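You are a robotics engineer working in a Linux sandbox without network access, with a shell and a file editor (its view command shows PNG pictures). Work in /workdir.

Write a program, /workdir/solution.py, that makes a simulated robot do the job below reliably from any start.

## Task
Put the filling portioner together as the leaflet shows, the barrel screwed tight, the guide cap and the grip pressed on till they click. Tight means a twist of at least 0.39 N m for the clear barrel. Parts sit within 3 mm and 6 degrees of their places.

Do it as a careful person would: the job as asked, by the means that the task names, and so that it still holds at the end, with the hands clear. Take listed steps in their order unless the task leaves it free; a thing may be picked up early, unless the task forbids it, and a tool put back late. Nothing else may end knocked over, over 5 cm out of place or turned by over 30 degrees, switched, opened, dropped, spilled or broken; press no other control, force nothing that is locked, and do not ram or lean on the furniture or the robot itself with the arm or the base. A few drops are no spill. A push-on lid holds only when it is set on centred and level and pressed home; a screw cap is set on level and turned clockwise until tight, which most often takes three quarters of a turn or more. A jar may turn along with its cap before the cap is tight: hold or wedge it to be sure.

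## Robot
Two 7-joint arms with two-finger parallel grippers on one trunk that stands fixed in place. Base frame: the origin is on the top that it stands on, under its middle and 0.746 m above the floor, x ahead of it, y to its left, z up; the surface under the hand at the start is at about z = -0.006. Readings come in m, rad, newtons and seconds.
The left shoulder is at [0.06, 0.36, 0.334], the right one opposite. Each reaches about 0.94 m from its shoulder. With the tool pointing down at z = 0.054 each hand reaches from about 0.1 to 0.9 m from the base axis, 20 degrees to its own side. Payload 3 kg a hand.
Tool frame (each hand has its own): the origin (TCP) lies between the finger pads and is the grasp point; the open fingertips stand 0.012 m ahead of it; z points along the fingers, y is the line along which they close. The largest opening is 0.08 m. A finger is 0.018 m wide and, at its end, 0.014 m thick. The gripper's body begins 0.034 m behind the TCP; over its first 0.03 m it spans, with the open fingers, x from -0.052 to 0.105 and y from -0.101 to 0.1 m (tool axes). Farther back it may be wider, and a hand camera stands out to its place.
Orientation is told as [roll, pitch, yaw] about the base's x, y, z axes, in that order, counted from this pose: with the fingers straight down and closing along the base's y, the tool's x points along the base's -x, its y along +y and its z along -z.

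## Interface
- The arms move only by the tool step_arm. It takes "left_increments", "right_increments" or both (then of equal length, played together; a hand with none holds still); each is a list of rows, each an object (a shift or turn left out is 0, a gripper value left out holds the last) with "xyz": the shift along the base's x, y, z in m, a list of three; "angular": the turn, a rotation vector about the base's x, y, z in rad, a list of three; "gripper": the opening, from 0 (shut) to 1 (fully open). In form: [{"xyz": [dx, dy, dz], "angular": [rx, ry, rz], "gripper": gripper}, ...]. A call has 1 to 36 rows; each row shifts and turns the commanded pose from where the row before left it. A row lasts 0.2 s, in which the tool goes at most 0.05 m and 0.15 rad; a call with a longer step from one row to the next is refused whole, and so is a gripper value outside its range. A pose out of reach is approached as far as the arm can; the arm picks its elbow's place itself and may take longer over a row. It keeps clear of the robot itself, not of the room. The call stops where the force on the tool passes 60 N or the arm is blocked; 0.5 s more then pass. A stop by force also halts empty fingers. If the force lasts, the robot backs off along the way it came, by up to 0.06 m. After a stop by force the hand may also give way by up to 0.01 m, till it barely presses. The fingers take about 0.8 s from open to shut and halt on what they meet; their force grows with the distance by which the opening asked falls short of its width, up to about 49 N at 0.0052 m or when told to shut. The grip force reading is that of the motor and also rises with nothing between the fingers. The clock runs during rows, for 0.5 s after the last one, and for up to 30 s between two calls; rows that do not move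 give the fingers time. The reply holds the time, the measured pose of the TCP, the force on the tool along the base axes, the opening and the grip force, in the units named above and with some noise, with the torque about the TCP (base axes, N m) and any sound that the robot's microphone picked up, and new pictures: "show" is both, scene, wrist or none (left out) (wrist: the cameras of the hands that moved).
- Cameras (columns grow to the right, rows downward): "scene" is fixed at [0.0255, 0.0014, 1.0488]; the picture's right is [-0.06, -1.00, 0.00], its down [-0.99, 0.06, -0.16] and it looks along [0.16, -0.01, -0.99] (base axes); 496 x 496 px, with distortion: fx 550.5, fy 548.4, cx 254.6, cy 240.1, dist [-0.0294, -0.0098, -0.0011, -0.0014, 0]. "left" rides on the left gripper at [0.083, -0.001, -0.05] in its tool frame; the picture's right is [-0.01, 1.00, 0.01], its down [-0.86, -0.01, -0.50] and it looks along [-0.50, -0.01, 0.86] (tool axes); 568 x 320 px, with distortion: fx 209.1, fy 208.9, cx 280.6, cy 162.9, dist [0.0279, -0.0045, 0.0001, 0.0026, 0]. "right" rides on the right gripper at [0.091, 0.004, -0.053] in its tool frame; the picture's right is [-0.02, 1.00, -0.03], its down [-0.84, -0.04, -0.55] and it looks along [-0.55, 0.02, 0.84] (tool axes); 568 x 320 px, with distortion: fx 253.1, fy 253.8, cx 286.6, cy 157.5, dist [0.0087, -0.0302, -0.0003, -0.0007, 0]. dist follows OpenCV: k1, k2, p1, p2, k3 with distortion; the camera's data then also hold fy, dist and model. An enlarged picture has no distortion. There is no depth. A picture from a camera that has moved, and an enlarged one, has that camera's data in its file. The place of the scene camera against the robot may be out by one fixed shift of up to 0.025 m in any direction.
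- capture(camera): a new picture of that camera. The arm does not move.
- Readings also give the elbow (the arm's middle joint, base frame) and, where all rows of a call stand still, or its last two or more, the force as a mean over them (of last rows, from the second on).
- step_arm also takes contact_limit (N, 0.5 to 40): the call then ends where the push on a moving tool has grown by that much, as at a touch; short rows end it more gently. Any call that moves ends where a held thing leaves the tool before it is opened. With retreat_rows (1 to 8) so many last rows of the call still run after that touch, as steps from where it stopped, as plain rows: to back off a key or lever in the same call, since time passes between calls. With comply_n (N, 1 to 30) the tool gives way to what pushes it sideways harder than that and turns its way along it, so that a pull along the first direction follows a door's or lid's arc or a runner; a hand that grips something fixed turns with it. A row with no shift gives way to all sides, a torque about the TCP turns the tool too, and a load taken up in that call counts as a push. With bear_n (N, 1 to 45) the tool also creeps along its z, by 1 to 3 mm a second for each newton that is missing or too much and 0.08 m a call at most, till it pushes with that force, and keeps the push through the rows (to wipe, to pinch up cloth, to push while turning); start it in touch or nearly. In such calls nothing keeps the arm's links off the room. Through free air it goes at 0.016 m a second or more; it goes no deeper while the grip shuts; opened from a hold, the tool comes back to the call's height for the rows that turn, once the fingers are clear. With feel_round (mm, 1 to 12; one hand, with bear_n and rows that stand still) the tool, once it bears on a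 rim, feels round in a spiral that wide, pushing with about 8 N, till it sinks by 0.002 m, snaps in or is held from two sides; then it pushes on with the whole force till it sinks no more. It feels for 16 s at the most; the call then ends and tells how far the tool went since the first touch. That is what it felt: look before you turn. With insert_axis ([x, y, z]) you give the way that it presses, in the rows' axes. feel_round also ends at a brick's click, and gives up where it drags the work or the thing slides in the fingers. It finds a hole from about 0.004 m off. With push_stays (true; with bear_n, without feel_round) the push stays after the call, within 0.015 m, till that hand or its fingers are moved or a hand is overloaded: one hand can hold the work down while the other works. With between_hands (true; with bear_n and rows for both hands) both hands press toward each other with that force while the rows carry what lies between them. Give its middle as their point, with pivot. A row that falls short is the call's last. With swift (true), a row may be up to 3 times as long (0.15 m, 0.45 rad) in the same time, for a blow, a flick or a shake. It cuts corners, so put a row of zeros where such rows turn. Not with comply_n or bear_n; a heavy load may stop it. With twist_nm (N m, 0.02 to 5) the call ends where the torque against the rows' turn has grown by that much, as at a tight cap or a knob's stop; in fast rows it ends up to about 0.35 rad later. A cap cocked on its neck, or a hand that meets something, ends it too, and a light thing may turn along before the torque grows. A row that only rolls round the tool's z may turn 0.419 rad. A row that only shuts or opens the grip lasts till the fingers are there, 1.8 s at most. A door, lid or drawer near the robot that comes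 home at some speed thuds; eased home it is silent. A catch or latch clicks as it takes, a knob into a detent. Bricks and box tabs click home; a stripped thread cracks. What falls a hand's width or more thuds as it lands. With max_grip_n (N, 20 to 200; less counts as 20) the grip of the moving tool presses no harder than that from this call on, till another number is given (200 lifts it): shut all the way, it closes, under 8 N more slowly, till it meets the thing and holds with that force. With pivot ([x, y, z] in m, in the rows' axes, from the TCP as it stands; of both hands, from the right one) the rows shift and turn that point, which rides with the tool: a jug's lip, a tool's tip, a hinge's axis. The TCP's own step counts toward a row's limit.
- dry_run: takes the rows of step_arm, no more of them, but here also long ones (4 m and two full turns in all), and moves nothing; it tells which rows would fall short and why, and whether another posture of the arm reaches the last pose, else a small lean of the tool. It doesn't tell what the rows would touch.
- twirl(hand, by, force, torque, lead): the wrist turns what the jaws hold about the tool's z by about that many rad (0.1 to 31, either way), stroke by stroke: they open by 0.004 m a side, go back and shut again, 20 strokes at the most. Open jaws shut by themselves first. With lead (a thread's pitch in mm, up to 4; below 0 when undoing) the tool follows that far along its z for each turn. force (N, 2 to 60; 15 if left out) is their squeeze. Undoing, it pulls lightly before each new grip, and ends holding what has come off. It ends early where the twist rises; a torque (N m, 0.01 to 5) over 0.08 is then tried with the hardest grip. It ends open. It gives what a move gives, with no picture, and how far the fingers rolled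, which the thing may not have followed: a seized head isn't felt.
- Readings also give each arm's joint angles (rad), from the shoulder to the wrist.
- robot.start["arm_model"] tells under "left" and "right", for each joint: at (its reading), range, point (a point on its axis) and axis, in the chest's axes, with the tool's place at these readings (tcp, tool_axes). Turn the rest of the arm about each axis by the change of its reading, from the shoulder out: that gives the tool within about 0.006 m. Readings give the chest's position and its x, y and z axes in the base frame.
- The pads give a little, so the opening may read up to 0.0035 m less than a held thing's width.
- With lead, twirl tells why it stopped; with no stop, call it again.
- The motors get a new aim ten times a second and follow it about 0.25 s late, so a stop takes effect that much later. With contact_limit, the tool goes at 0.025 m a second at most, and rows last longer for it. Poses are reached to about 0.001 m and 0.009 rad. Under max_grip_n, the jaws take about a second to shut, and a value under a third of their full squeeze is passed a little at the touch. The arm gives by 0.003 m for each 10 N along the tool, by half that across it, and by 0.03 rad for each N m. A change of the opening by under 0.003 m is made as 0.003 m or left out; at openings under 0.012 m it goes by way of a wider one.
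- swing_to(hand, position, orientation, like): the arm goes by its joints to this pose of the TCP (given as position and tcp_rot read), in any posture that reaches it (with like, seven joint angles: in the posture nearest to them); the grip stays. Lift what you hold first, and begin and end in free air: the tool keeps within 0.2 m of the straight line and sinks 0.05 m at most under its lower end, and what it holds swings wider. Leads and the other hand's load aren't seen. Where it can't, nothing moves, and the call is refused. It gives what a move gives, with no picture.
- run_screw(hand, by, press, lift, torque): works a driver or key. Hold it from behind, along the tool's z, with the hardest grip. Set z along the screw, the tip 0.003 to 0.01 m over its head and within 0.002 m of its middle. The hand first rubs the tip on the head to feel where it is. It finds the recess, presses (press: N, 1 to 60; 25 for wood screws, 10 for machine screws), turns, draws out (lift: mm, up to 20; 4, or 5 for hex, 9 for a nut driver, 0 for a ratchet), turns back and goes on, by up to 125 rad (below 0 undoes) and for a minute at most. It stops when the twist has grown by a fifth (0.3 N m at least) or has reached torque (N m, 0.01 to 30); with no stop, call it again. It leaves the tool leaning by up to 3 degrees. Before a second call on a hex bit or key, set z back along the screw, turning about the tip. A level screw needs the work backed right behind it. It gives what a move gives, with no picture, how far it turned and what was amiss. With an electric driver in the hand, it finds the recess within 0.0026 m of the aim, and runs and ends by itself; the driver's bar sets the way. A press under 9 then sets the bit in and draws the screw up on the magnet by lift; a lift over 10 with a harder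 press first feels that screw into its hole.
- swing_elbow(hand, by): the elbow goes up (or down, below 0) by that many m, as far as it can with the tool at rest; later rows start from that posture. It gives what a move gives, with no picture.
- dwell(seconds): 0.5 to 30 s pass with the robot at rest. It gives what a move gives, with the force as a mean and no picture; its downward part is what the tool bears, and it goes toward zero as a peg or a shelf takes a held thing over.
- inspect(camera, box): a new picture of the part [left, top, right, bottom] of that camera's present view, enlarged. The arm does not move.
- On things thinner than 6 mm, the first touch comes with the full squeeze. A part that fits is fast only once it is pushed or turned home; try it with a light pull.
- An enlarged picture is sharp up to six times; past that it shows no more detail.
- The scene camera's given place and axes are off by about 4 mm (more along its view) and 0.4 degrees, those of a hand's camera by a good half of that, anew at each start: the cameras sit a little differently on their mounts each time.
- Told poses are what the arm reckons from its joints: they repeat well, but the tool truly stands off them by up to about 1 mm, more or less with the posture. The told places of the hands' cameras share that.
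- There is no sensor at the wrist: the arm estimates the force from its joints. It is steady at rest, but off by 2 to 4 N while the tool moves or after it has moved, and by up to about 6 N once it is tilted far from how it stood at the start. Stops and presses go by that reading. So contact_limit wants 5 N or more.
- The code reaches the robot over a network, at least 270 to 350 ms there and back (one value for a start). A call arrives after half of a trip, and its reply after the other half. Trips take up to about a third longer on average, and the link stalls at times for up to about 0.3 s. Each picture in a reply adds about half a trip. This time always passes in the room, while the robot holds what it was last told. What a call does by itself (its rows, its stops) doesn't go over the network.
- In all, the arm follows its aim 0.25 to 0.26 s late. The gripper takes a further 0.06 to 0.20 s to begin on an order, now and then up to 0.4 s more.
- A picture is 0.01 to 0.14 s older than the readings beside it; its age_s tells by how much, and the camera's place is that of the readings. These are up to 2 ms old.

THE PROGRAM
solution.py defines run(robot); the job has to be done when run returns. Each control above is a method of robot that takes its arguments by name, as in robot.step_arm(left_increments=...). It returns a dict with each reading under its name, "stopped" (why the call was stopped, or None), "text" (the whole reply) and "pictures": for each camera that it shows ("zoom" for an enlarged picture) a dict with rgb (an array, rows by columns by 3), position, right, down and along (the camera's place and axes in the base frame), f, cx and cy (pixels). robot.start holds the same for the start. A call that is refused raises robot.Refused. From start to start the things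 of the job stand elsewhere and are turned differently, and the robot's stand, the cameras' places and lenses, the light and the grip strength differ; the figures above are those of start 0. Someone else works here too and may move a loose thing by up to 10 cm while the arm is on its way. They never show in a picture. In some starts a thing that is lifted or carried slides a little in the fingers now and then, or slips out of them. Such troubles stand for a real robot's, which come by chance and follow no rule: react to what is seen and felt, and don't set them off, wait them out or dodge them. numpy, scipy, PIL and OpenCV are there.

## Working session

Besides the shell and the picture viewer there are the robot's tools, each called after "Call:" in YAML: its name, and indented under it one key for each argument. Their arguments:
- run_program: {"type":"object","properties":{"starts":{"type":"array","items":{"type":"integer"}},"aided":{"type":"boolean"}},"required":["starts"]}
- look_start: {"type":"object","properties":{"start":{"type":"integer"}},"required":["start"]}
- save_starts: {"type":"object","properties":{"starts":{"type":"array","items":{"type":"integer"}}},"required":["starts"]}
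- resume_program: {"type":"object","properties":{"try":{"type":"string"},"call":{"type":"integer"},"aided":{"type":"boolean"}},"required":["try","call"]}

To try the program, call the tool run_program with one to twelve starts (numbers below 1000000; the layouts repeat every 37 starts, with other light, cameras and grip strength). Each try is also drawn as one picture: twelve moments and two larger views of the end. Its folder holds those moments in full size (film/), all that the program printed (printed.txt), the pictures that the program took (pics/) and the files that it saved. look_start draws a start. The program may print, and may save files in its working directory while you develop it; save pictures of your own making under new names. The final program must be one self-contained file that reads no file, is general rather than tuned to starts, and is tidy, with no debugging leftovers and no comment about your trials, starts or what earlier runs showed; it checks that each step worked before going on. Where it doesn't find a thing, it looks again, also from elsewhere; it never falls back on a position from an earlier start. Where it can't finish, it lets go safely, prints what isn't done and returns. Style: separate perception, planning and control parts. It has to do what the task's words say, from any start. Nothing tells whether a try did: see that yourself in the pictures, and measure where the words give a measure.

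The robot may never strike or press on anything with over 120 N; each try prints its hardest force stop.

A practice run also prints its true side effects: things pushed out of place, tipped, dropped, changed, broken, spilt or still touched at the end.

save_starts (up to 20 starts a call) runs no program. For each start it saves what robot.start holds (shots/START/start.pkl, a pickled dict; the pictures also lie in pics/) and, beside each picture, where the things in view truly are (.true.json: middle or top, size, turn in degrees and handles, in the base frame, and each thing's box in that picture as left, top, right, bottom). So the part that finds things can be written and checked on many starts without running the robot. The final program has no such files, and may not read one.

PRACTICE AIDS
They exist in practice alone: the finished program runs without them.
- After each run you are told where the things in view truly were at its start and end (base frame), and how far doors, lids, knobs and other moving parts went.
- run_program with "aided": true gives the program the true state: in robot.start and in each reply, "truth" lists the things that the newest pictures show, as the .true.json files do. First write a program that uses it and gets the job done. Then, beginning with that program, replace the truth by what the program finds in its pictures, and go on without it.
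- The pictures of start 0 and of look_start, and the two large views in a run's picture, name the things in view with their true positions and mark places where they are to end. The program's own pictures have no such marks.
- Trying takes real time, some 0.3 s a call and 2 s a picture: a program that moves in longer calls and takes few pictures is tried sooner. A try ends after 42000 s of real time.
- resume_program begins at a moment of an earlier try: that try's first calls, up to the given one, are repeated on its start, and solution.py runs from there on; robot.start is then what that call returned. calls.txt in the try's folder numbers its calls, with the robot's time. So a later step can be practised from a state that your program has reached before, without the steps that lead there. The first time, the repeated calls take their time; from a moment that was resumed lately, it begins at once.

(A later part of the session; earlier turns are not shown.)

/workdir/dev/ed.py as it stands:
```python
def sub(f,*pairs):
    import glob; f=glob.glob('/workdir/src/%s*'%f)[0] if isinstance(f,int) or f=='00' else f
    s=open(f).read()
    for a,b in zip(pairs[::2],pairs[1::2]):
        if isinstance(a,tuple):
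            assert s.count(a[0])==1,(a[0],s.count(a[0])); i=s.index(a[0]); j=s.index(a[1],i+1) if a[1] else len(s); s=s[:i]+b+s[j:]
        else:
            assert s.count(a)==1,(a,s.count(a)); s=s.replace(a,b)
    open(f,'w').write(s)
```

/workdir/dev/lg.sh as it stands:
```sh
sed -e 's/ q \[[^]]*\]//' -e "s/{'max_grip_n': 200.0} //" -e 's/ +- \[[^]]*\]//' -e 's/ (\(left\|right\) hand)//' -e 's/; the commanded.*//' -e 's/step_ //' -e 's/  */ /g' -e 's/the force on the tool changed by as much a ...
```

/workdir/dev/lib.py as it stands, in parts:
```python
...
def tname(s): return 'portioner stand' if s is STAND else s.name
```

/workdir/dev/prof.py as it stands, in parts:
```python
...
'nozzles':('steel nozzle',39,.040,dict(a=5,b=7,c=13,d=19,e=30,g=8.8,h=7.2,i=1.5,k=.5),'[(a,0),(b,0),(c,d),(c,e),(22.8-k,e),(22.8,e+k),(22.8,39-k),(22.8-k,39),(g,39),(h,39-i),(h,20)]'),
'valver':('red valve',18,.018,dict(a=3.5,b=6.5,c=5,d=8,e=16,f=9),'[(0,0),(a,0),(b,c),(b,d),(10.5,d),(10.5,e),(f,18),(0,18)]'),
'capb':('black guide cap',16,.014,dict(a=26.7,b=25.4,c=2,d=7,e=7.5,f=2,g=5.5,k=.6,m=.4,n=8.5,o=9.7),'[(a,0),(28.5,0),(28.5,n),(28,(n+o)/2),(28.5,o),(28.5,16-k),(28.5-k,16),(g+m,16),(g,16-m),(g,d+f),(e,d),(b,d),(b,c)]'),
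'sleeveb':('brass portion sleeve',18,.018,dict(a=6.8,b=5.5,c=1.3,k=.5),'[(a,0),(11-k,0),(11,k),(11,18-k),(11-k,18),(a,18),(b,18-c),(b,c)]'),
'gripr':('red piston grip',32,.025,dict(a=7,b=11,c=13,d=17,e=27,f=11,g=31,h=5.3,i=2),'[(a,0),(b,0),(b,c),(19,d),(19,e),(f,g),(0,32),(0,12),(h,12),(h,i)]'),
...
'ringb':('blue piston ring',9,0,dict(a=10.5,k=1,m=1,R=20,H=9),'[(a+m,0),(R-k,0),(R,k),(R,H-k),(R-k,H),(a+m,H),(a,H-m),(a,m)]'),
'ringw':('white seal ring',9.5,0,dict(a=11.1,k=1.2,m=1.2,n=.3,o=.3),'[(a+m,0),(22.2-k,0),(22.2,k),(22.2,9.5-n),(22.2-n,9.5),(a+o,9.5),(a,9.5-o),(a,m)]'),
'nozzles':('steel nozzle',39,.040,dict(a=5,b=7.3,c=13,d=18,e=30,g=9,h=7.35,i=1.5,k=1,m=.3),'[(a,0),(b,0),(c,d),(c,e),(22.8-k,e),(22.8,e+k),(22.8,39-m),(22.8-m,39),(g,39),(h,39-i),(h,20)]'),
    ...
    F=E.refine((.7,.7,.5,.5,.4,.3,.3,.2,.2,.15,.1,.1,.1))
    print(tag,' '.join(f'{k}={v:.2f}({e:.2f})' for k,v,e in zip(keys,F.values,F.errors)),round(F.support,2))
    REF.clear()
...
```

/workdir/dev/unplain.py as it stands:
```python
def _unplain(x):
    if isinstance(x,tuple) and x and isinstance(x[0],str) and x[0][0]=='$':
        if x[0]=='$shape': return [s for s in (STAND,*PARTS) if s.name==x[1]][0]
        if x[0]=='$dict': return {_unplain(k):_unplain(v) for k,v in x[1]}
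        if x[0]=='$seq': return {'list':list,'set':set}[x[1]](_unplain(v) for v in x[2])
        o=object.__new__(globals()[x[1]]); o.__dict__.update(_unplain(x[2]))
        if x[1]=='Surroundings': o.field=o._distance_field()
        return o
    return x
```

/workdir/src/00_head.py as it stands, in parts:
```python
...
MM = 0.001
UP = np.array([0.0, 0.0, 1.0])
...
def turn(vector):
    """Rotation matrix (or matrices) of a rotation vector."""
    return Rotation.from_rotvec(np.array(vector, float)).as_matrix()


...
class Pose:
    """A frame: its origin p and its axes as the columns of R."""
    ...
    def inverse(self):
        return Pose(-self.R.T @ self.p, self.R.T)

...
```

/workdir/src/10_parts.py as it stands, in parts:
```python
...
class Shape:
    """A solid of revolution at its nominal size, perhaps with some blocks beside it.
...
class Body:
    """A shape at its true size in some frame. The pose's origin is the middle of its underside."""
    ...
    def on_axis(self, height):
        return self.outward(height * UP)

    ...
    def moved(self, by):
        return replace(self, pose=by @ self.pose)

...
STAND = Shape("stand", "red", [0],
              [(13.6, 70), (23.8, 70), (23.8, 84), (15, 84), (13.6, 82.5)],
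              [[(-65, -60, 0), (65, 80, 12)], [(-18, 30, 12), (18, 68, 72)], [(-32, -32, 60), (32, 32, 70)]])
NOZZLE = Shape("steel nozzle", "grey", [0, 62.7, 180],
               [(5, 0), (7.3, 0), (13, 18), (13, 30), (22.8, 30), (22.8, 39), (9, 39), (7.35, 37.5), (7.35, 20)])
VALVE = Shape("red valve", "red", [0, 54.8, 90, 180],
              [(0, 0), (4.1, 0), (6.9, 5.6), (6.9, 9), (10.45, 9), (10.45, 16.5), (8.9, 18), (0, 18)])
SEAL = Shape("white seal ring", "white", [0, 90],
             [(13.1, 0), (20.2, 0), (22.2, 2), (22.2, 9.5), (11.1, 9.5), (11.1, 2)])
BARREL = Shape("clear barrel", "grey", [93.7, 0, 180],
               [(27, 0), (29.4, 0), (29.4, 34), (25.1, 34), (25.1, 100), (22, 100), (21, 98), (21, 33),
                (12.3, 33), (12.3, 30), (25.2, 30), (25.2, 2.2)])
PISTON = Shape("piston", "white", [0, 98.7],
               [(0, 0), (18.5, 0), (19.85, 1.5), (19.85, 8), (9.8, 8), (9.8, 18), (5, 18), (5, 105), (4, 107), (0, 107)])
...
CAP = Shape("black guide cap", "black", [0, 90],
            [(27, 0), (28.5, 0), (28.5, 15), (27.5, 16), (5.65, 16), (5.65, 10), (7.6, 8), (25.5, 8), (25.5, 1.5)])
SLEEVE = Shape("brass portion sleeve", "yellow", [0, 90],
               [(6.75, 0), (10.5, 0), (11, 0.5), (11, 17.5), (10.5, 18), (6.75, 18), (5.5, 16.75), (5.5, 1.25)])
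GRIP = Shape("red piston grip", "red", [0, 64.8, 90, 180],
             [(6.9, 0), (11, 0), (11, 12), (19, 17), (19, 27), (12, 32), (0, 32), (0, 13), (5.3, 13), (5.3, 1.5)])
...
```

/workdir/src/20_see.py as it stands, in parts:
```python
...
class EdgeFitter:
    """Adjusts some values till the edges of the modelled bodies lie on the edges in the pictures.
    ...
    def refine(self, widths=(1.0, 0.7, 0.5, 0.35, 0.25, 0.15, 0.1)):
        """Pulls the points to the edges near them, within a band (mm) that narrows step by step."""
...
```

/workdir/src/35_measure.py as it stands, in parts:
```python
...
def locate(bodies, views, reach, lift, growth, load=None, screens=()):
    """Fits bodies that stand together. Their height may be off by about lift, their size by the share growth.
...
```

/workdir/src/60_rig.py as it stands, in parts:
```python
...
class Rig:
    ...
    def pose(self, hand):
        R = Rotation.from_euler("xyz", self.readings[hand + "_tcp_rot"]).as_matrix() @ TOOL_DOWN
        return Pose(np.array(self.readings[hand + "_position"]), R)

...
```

Call:
resume_program:
  try: "023_start15"
  call: 208
  aided: true

```text
start 15: the program ran to its end; ended at 429 s after 24 calls; force stops 0; side effects: filling piston is still touched; picture: runs/026_start15/film.png
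truly, at the start (base frame, m): portioner stand middle [0.338, -0.121, 0.041], turned 59.0 degrees; steel nozzle middle [0.439, -0.445, 0.018], turned -159.0 degrees; red valve middle [0.213, -0.229, 0.007], turned 7.0 degrees; white seal ring middle [0.466, 0.05, 0.003], turned -82.0 degrees; blue piston ring middle [0.295, -0.287, 0.003], turned -105.0 degrees; brass portion sleeve middle [0.245, -0.059, 0.007], turned -34.0 degrees; clear barrel middle [0.44, 0.218, 0.027], turned -84.0 degrees; black guide cap middle [0.313, -0.354, 0.006], turned -83.0 degrees; portioner leaflet middle [0.62, -0.112, 0.139], turned -93.0 degrees; small bamboo basket middle [0.324, -0.678, 0.025], turned -69.0 degrees; drying block middle [0.331, 0.113, 0.015], turned -114.0 degrees; small bamboo basket middle [0.497, -0.787, 0.025], turned -49.0 degrees
truly, at the end (base frame, m): portioner stand middle [0.341, -0.123, 0.041], turned 56.0 degrees; steel nozzle middle [0.35, -0.129, 0.072], turned -86.0 degrees; white seal ring middle [0.35, -0.129, 0.096], turned -161.0 degrees; piston middle [0.349, -0.129, 0.159], turned 149.0 degrees; blue piston ring middle [0.349, -0.128, 0.118], turned -97.0 degrees; brass portion sleeve middle [0.245, -0.059, 0.007], turned -34.0 degrees; clear barrel middle [0.35, -0.129, 0.122], turned 97.0 degrees; black guide cap middle [0.313, -0.354, 0.006], turned -83.0 degrees; portioner leaflet middle [0.62, -0.112, 0.139], turned -93.0 degrees; drying block middle [0.331, 0.113, 0.015], turned -114.0 degrees
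```

```bash
cd /workdir && R=$(ls runs | tail -1); grep -E "EXP|Error|TROUB" runs/$R/log.txt; grep -h "measure seat" runs/023*/log.txt | sh dev/lg.sh | sed 's/# measure seat//; s/scale.*ERR//' | sort | cut -c1-90
```

```text
  # EXP before [('piston', [0.349, -0.129, 0.159], 0), ('ring', [0.349, -0.129, 0.12], 7)]
  # EXP gripped [('piston', [0.349, -0.129, 0.159], 0), ('ring', [0.349, -0.129, 0.12], 6)]
  # EXP twist [('piston', [0.349, -0.129, 0.159], 0), ('ring', [0.349, -0.128, 0.118], 0)]
  # EXP wiggle [('piston', [0.349, -0.13, 0.159], 1), ('ring', [0.349, -0.129, 0.118], 1)]
  # EXP pump [('piston', [0.349, -0.129, 0.159], 1), ('ring', [0.349, -0.128, 0.118], 1)]
  black guide cap [ 0.21 0.09 0.92 0. -0. ] sup 0.94  [-0.31 0.25 1.47] 0
  black guide cap [ 0.46 -0.47 2.09 0. 0. ] sup 0.92  [ 0.85 -0.04 1.99] 0
  black guide cap [-0.02 0.3 0.49 0. -0. ] sup 0.94  [-0.64 0.84 0.44] 0
  black guide cap [-0.11 0.47 0.92 0. -0. ] sup 0.92  [-0.52 -0.46 0.72] 0
  black guide cap [-0.19 0.57 2.16 0. -0. ] sup 0.97  [-0.69 -0.05 1.78] 0
  black guide cap [-0.25 0.63 1.89 0. -0. ] sup 0.94  [-0.99 1.34 1.52] 0
  black guide cap [-0.29 0.22 0.63 0. 0. ] sup 0.91  [ 0.1 -0.31 1.14] 0
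  black guide cap [-0.4 0.68 1.38 0. 0. ] sup 0.85  [-0.11 1.16 2.11] 0
  black guide cap [-0.6 0.12 0.6 0. -0. ] sup 0.84  [ 0.54 0.77 -0.4 ] 0
  black guide cap [-0.65 -0.03 2.86 0. -0. ] sup 0.90  [ 0.62 -0.33 1.06] 0
  blue piston ring [ 0.66 -0.42 1.42 0. 0. ] sup 0.84  [0.08 0.89 2.21] 0
  blue piston ring [-0.41 -0.16 0.03 0. 0. ] sup 0.95  [-0.14 -0.67 0.16] 0
  blue piston ring [-0.83 1.49 4.55 0. -0. ] sup 0.83  [-1.09 0.38 0.27] 7
  blue piston ring [-0.89 -0.38 1.84 0. -0. ] sup 0.94  [-0.62 0.24 1.84] 0
  blue piston ring [-1.17 -0.68 2.51 0. -0. ] sup 0.85  [-0.51 0.4 2.7 ] 0
  brass portion sleeve [ 0.42 -0.62 1.13 0. 0. ] sup 0.92  [-0.46 0.52 0.28] 0
  brass portion sleeve [ 0.72 -0.6 0.24 0. -0. ] sup 0.85  [-0.02 -0.78 1.55] 0
  brass portion sleeve [ 0.91 -1.46 1.48 0. 0. ] sup 0.86  [ 1.63 -0.56 2.27] 0
  brass portion sleeve [-0.31 -0.63 1.39 0. 0. ] sup 0.75  [-0.26 0.06 2.4 ] 0
  clear barrel [ 0.23 0.42 0.14 0. -0. ] sup 0.83  [ 0.84 -0.79 1.22] 0
  clear barrel [ 0.35 -0.15 -0.25 -0. 0. ] sup 0.77  [0.05 0.03 0.07] 0
  clear barrel [ 0.49 0.78 0.36 0. -0. ] sup 0.74  [-0.67 1.12 0.41] 0
  clear barrel [ 0.64 1.1 -3.54 -0. 0. ] sup 0.83  [ 1.08 1.03 -2.94] 0
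  clear barrel [ 0.72 0.03 -1.14 -0. 0. ] sup 0.79  [0.42 1.39 0.92] 0
  clear barrel [ 1.94 -2.27 -1.65 -0. -0. ] sup 0.85  [-1.04 0.47 0.21] 0
  clear barrel [ 2.02 -4.17 0.08 -0. -0. ] sup 0.76  [-1.02 -0.77 -1.95] 0
  clear barrel [-0.16 1.46 -1.56 -0. 0. ] sup 0.78  [0.21 1.09 0.66] 0
  clear barrel [-0.43 -0.1 1.61 0. 0. ] sup 0.86  [-0.29 -0.03 -0.02] 0
  clear barrel [-0.63 -0.6 -1.58 -0. 0. ] sup 0.86  [ 0.1 -0.8 0.03] 0
  piston [ 0.33 -0.38 2.59 0. -0. ] sup 0.83  [-0.28 0.63 2.62] 0
  piston [-0.03 0.55 3.35 0. 0. ] sup 0.83  [-0.81 -0.15 3.04] 0
  piston [-0.23 0.17 2.92 0. 0. ] sup 0.79  [0.45 0.63 2.72] 0
  piston [-0.97 -0.06 4.71 0. -0. ] sup 0.76  [-1.21 0.43 3.45] 0
  piston [-0.98 0.56 4.07 0. -0. ] sup 0.91  [-1.24 -0.29 1.05] 0
  red piston grip [ 0.04 -0.04 1.19 0. 0. ] sup 0.99  [-0.07 -0.11 2.43] 0
  red piston grip [ 0.94 0.43 -0.9 -0. 0. ] sup 0.97  [-0.72 1.13 1.57] 0
  red piston grip [ 1.08 -1.46 1.17 0. -0. ] sup 0.96  [ 0.86 -0.71 3.01] 0
  red piston grip [-0.19 0.08 1.11 0. 0. ] sup 1.00  [-1.32 -0.91 3.65] 0
  red piston grip [-0.26 0.42 -0.52 -0. 0. ] sup 0.96  [-0.04 -0.67 1.6 ] 0
  red piston grip [-0.79 -0.03 -2.22 -0. 0. ] sup 0.99  [-0.17 -0.45 0.85] 0
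  red valve [ 0.42 -0.24 1.23 0. 0. ] sup 1.00  [ 0.94 -0.09 1.36] 0
  red valve [-0.22 -0.07 2.06 0. -0. ] sup 1.00  [-0.89 0.82 3.26] 0
  red valve [-0.48 1.2 1.24 0. 0. ] sup 1.00  [-0.44 2.02 1.91] 0
  red valve [-0.69 0.82 1.66 0. -0. ] sup 1.00  [-0.8 0.65 2.52] 0
  red valve [-1.08 0.52 2.53 0. 0. ] sup 1.00  [-1.53 0.58 1.04] 0
  red valve [0.07 0.83 1.66 0. 0. ] sup 1.00  [-0.48 0.6 2.98] 0
  steel nozzle [-0.21 -0.4 1.45 0. -0. ] sup 0.83  [-1.22 0.24 1.38] 0
  steel nozzle [-0.26 -0.81 -3.93 -0. 0. ] sup 0.90  [ 0.09 -1.13 -2.5 ] 0
  steel nozzle [-0.28 0.69 1.77 0. -0. ] sup 0.89  [-1.74 1.36 1.97] 0
  steel nozzle [-0.42 -0.35 2.09 0. -0. ] sup 0.93  [ 0.45 -0.46 1.04] 0
  steel nozzle [-0.72 -0.63 2.47 0. 0. ] sup 0.91  [-0.04 0.05 2.96] 0
  steel nozzle [-0.82 0.17 2.4 0. -0. ] sup 0.92  [-0.61 0.18 2.42] 0
  white seal ring [-0.04 0.34 0.62 0. -0. ] sup 0.87  [-0.86 1.62 1.06] 0
  white seal ring [-0.44 0.13 0.44 0. -0. ] sup 0.92  [-1.07 0.04 -0.04] 0
  white seal ring [-0.79 0.84 -0.65 -0. 0. ] sup 0.85  [-0.68 0.29 0.03] 0
  white seal ring [-1.19 0.94 1.25 0. 0. ] sup 0.93  [-0.97 0.27 0.93] 0
  white seal ring [0.11 0.06 0.12 0. 0. ] sup 0.98  [-0.13 -0.25 1.66] 0
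  white seal ring [0.67 1.04 0.54 0. 0. ] sup 0.96  [-0.5 0.52 0.67] 0
```

```bash
cd /workdir && cat > dev/t_scale.py <<'E'
exec(open('/workdir/dev/lib.py').read()); exec(open('/workdir/dev/unplain.py').read())
SC=json.load(open('/workdir/data/scales.json'))
def M(f): return _unplain(pickle.load(open(f,'rb')))
def pairs(r,kind):
    fs=sorted(glob.glob(f'{r}/m*_{kind}_*.pkl')); n=lambda f:int(f.split('/m')[-1][:3])
    return [(a,b) for a,b in zip(fs,fs[1:]) if n(b)-n(a) in(2,3) and a.split(kind)[-1]==b.split(kind)[-1]]
if __name__=='__main__':
  res={}
  for r in sorted(sum([glob.glob(f'/workdir/runs/{p}*') for p in sys.argv[1:]],[])):
    S=SC[str(int(r.split('start')[1])%37)]
    for kind in('loose','stack'):
      for a,b in pairs(r,kind):
        (v1,_,s1,_),(v2,B,s2,T)=M(a),M(b)
        load=s2[0].moved(v2.tool.inverse()) if s2 else None
        F,fit=locate(B,[v1,v2],2*MM,5*MM,0.04,load); t=T.get(tname(B[-1].shape))
        if fit.support>0.5: res.setdefault((kind,B[-1].shape.name),[]).append([100*(F[-1].scale/S-1),(F[-1].top-t['foot_top_z'][1])*1000,fit.support])
  for k,v in res.items(): v=np.array(v); print(*k,'scale%',v[:,0].round(1),'dz',v[:,1].round(1),'sup %.2f'%v[:,2].mean())
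E
python3 dev/t_scale.py 023; python3 -c "
import json; L=json.load(open('data/layouts.json')); S=json.load(open('data/scales.json'))
import numpy as np
for n in L['12']:
    a=[np.array(L[k][n]['size'])/S[k]*1000 for k in L if n in L[k] and k in S]; print(n,np.mean(a,0).round(2),np.std(a,0).round(2))
"
```

```text
loose steel nozzle scale% [-2.1 -0.5 -1.5 -1.1  0.3 -1.2] dz [ 1.2 -0.9 -0.   1.4 -1.1  1.6] sup 0.89
loose red valve scale% [ 0.9  0.9 -0.   2.1  0.1  0.8] dz [ 1.2 -0.3  2.4 -0.3  2.1  1.7] sup 0.95
loose white seal ring scale% [-0.6 -0.4  0.2 -0.2  1.1 -0.3] dz [ 0.3 -0.7 -0.2 -0.4 -0.9 -0.3] sup 0.99
loose clear barrel scale% [-0.3 -1.  -0.5 -1.7 -0.8 -1.6 -1.3 -0.2 -2.  -0.6 -2.   0.4 -1.9] dz [-34.9   0.9 -37.7  -0.6 -35.3   0.1 -34.5 -41.6   0.7 -38.1   1.1 -35.6   0.8] sup 0.83
loose piston scale% [-0.1 -0.7 -0.5  0.   0.6  0.3] dz [ 1.2  0.   1.8  1.3 -0.1  0.4] sup 0.86
loose blue piston ring scale% [-1.2 -0.1 -0.2 -0.6 -0.5 -0.5] dz [ 0.7 -2.  -0.6 -1.   1.9  2. ] sup 0.96
loose black guide cap scale% [-1.9 -0.5  0.1 -0.2 -0.9 -0.6] dz [1.8 0.4 0.3 1.2 1.2 1. ] sup 0.86
loose brass portion sleeve scale% [-0.8 -1.6 -0.7 -0.2  0.4 -0.   0.2  0.2] dz [1.1 1.8 1.8 0.1 0.5 1.5 0.1 1.1] sup 0.81
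loose red piston grip scale% [ 0.4  1.  -0.   0.4] dz [ 0.4 -1.3  1.1  0.4] sup 0.98
stack steel nozzle scale% [-1.6 -1.  -1.4 -0.8 -0.3 -1.4] dz [ 0.7 -1.   1.6  1.3  0.4  1.1] sup 0.75
stack red valve scale% [-0.4 -0.4 -1.1 -1.1 -0.6 -1.6] dz [ 0.2 -1.3  0.8  0.1  0.6  0.4] sup 0.74
stack white seal ring scale% [-1.2  1.6 -2.7 -1.7 -0.9] dz [ 2.7 -2.   4.2 -1.6  3. ] sup 0.68
stack clear barrel scale% [-2.  -1.4 -1.3 -1.5 -1.9  0.3 -1.3 -1.5 -1.5 -0.6] dz [ 1.2  0.4 -1.6 -1.9  0.9 -4.   0.9  0.1  1.1 -2.1] sup 0.79
stack piston scale% [-1.3 -1.2 -0.7 -1.8 -0.8 -1.7 -0.9 -0.9 -0.3 -1.1 -1.4] dz [ -0.6  -0.3  -2.2  -0.9 163.8  -0.1  -0.4  -0.3  -0.9   0.2   0.5] sup 0.72
stack black guide cap scale% [ 0.   0.1 -1.7 -1.4  0.7 -0.9 -0.1 -0.5 -0.9  0.2 -2.  -0.6 -0.9] dz [-0.6  0.1  2.1  1.6 -1.3 -0.5  0.3  0.7  1.4 -0.4  1.8  0.6  1.2] sup 0.82
stack brass portion sleeve scale% [ 0.2 -0.3 -0.5 -1.5] dz [-0.2 -0.3  1.4  1.5] sup 0.81
stack red piston grip scale% [-1.4 -1.6  0.1  0.3 -0.5 -1.4 -1.6] dz [ 0.9  1.8 -0.5 -0.3 -0.7  1.6  2.9] sup 0.74
stack stand scale% [-2.2 -2.6  1.1 -2.3] dz [-0.7  1.3  1.5  0.5] sup 0.63
portioner stand [129.97 140.    84.02] [0.28 0.27 0.25]
steel nozzle [45.63 45.63 39.07] [0.27 0.27 0.3 ]
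red valve [20.95 20.95 17.96] [0.32 0.32 0.29]
white seal ring [44.39 44.39  9.46] [0.28 0.28 0.24]
piston [ 39.54  39.54 106.97] [0.29 0.29 0.31]
blue piston ring [39.79 39.79  9.07] [0.31 0.31 0.31]
brass portion sleeve [21.97 21.97 17.96] [0.33 0.33 0.28]
clear barrel [58.99 58.99 99.97] [0.26 0.26 0.28]
red piston grip [38.02 38.02 32.  ] [0.31 0.31 0.28]
portioner leaflet [420.2  192.76 265.5 ] [23.66 10.83 14.97]
drying block [140.01  63.99  34.  ] [0.26 0.27 0.29]
```

```bash
cd /workdir && cat > dev/prof2.py <<'E'
__name__='x'; exec(open('/workdir/dev/t_scale.py').read())
P={
'nozzle':(NOZZLE,dict(b=7.3,c=13,d=18,e=30,g=9,h=7.35,i=1.5,k=.3,m=.3),'[(5,0),(b,0),(c,d),(c,e),(22.8-k,e),(22.8,e+k),(22.8,39-m),(22.8-m,39),(g,39),(h,39-i),(h,20)]'),
'nozzle0':(NOZZLE,dict(e=30,g=9,h=7.35,i=1.5),'[(5,0),(7.3,0),(13,18),(13,e),(22.8,e),(22.8,39),(g,39),(h,39-i),(h,20)]'),
'valve':(VALVE,dict(a=4.1,b=6.9,c=5.6,d=9,e=16.5,f=8.9),'[(0,0),(a,0),(b,c),(b,d),(10.5,d),(10.5,e),(f,18),(0,18)]'),
'barrel':(BARREL,dict(R=29.4,e=34,f=25.1,g=21,h=22,j=12.3,l=33,n=2),'[(27,0),(R,0),(R,e),(f,e),(f,100),(h,100),(g,100-n),(g,l),(j,l),(j,30),(25.2,30),(25.2,2.2)]'),
'stand':(STAND,dict(a=13.6,c=70,d=23.8,k=.5,m=1.4,n=1.5),'[(a,c),(d,c),(d,84-k),(d-k,84),(a+m,84),(a,84-n)]'),
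'sleeve':(SLEEVE,dict(a=6.75,b=5.5,c=1.25,k=.5),'[(a,0),(11-k,0),(11,k),(11,18-k),(11-k,18),(a,18),(b,18-c),(b,c)]'),
'cap':(CAP,dict(R=28.5,k=1,g=5.65,m=.2),'[(27,0),(R-m,0),(R,m),(R,16-k),(R-k,16),(g,16),(g,10),(7.6,8),(25.5,8),(25.5,1.5)]'),
'grip':(GRIP,dict(b=11,c=12,d=17,e=27,f=12),'[(6.9,0),(b,0),(b,c),(19,d),(19,e),(f,32),(0,32),(0,13),(5.3,13),(5.3,1.5)]'),
'piston':(PISTON,dict(a=18.5,b=1.5,c=8,d=9.8,e=18,f=5,g=4,h=2),'[(0,0),(a,0),(19.8,b),(19.8,c),(d,c),(d,e),(f,e),(f,107-h),(g,107),(0,107)]'),
'seal':(SEAL,dict(a=11.1,k=2,m=2,n=.2,o=.2),'[(a+m,0),(22.2-k,0),(22.2,k),(22.2,9.5-n),(22.2-n,9.5),(a+o,9.5),(a,9.5-o),(a,m)]'),
}
class Warp(Body):
    def outward(self,Q):
        Q=np.array(Q,float)
        if Q.ndim==2 and len(Q) and REF:
            ref=REF[0](); rz=np.c_[np.hypot(Q[:,0],Q[:,1]),Q[:,2]]; off=rz[:,None]-ref.starts
            sh=((off*ref.runs).sum(-1)/(ref.runs**2).sum(1)).clip(0,1); j=np.linalg.norm(off-sh[...,None]*ref.runs,axis=-1).argmin(1)
            new=self.shape.starts[j]+sh[np.arange(len(Q)),j][:,None]*self.shape.runs[j]
            Q=np.c_[Q[:,:2]*(new[:,0]/rz[:,0])[:,None],new[:,1]]
        return Body.outward(self,Q)
REF=[]
for tag in sys.argv[1:]:
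    shape,par,expr=P[tag]; keys=list(par); n=len(keys); out=[]
    mk=lambda x:Shape('x','red',[0],eval(expr,dict(zip(keys,x))))
    for r in sorted(glob.glob('/workdir/runs/023*')):
        S=SC[str(int(r.split('start')[1])%37)]
        for a,b in pairs(r,'stack' if shape is STAND else 'loose'):
            if not a.endswith(shape.name.replace(' ','_')+'.pkl') or shape is PISTON and 'loose_pis' not in a: continue
            (v1,_,s1,_),(v2,(B,),s2,T)=M(a),M(b); t=T[tname(shape)]
            ray=B.middle-v2.camera.p; mid=v2.camera.p+ray*S/B.scale
            if shape is STAND: ray=B.on_axis(.084)-v2.camera.p; mid=v2.camera.p+ray*(t['foot_top_z'][1]-v2.camera.p[2])/ray[2]-.042*S*UP
            def scenes(x):
                R=turn(x[n+3]*UP)@B.pose.R; w=Warp(mk(x[:n]),Pose(mid+x[n:n+3]-R[:,2]*S*shape.height/2,R),S); return [(v1,[w],s1),(v2,[w],s2)]
            E=EdgeFitter(scenes,np.r_[list(par.values()),0,0,0,0],[.7]*n+[.002,.002,.0005 if shape is STAND else .002,1e-6 if B.upright else .01])
            REF[:]=[lambda:mk(E.values[:n])]; F=E.refine((.7,.5,.5,.4,.3,.2,.2,.15,.1,.1)); REF.clear(); out.append(np.r_[F.values[:n],F.support])
    out=np.array(out); print(tag,len(out),' '.join(f'{k}={v:.2f}({e:.2f})' for k,v,e in zip(keys+['sup'],np.median(out,0),out.std(0))),flush=True)
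E
python3 dev/prof2.py nozzle nozzle0 valve barrel stand sleeve cap grip piston seal 2>&1 | tail -12
```

```text
nozzle 6 b=7.27(0.11) c=13.00(0.07) d=18.00(0.05) e=30.08(0.20) g=8.94(0.12) h=7.40(0.07) i=1.57(0.24) k=0.38(0.20) m=0.28(0.16) sup=0.84(0.11)
nozzle0 6 e=30.55(0.43) g=8.94(0.07) h=7.41(0.08) i=1.25(0.20) sup=0.85(0.14)
valve 6 a=4.10(0.06) b=6.90(0.00) c=5.60(0.00) d=8.79(0.29) e=16.46(0.04) f=9.00(0.09) sup=0.94(0.16)
barrel 13 R=29.35(0.19) e=33.09(0.48) f=24.69(0.17) g=20.56(0.23) h=22.00(0.17) j=12.30(0.22) l=33.00(0.15) n=1.22(0.50) sup=0.88(0.09)
stand 6 a=13.48(0.12) c=71.85(0.20) d=23.96(0.39) k=0.93(0.41) m=1.45(0.17) n=1.74(0.34) sup=0.77(0.08)
sleeve 9 a=6.71(0.10) b=5.57(0.06) c=1.34(0.12) k=0.49(0.06) sup=0.79(0.27)
cap 6 R=28.36(0.15) k=0.92(0.05) g=5.66(0.08) m=0.47(0.29) sup=0.88(0.06)
grip 4 b=10.97(0.05) c=12.00(0.00) d=16.66(0.14) e=26.93(0.19) f=12.20(0.29) sup=1.00(0.02)
piston 6 a=18.50(0.00) b=1.66(0.23) c=8.07(0.11) d=9.66(0.22) e=18.38(0.34) f=4.95(0.02) g=3.90(0.08) h=2.01(0.35) sup=0.87(0.03)
seal 6 a=11.03(0.10) k=2.23(0.22) m=2.35(0.07) n=0.03(0.19) o=0.01(0.02) sup=0.99(0.13)
```

```bash
cd /workdir && wc -l src/*.py && ls dev runs | head -100
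```

```text
   81 src/00_head.py
  214 src/10_parts.py
  167 src/20_see.py
  267 src/30_survey.py
   52 src/35_measure.py
   64 src/38_world.py
  106 src/40_kin.py
  153 src/45_space.py
  223 src/50_plan.py
  125 src/60_rig.py
  350 src/70_job.py
 1802 total
dev:
base.py
build.py
diag.py
e1.py
e2.py
e3.py
e3b.py
e4.py
e5.py
e6.py
ed.py
fing.py
fing2.py
fing3.py
lg.sh
lib.py
prof.py
prof2.py
rg.sh
seg0.py
t_find.py
t_floor.py
t_kin.py
t_map.py
t_mask.py
t_plan.py
t_scale.py
t_self.py
t_show.py
tail.py
unplain.py
x1.py
x2.py
x3.py
x4.py

runs:
003_start7
004_start7
005_start14
006_start34
007_start0
007_start1
007_start10
007_start11
007_start2
007_start3
007_start4
007_start5
007_start6
007_start7
007_start8
007_start9
008_start14
009_start14
010_start14
011_start29
012_start29
013_start29
014_start29
015_start14
016_start13
016_start14
016_start17
016_start19
016_start24
016_start31
016_start32
016_start35
017_start31
017_start4
018_start31
018_start4
019_start31
020_start31
021_start31
022_start31
023_start12
023_start15
023_start16
023_start18
023_start20
023_start21
024_start18
025_start18
026_start15
```

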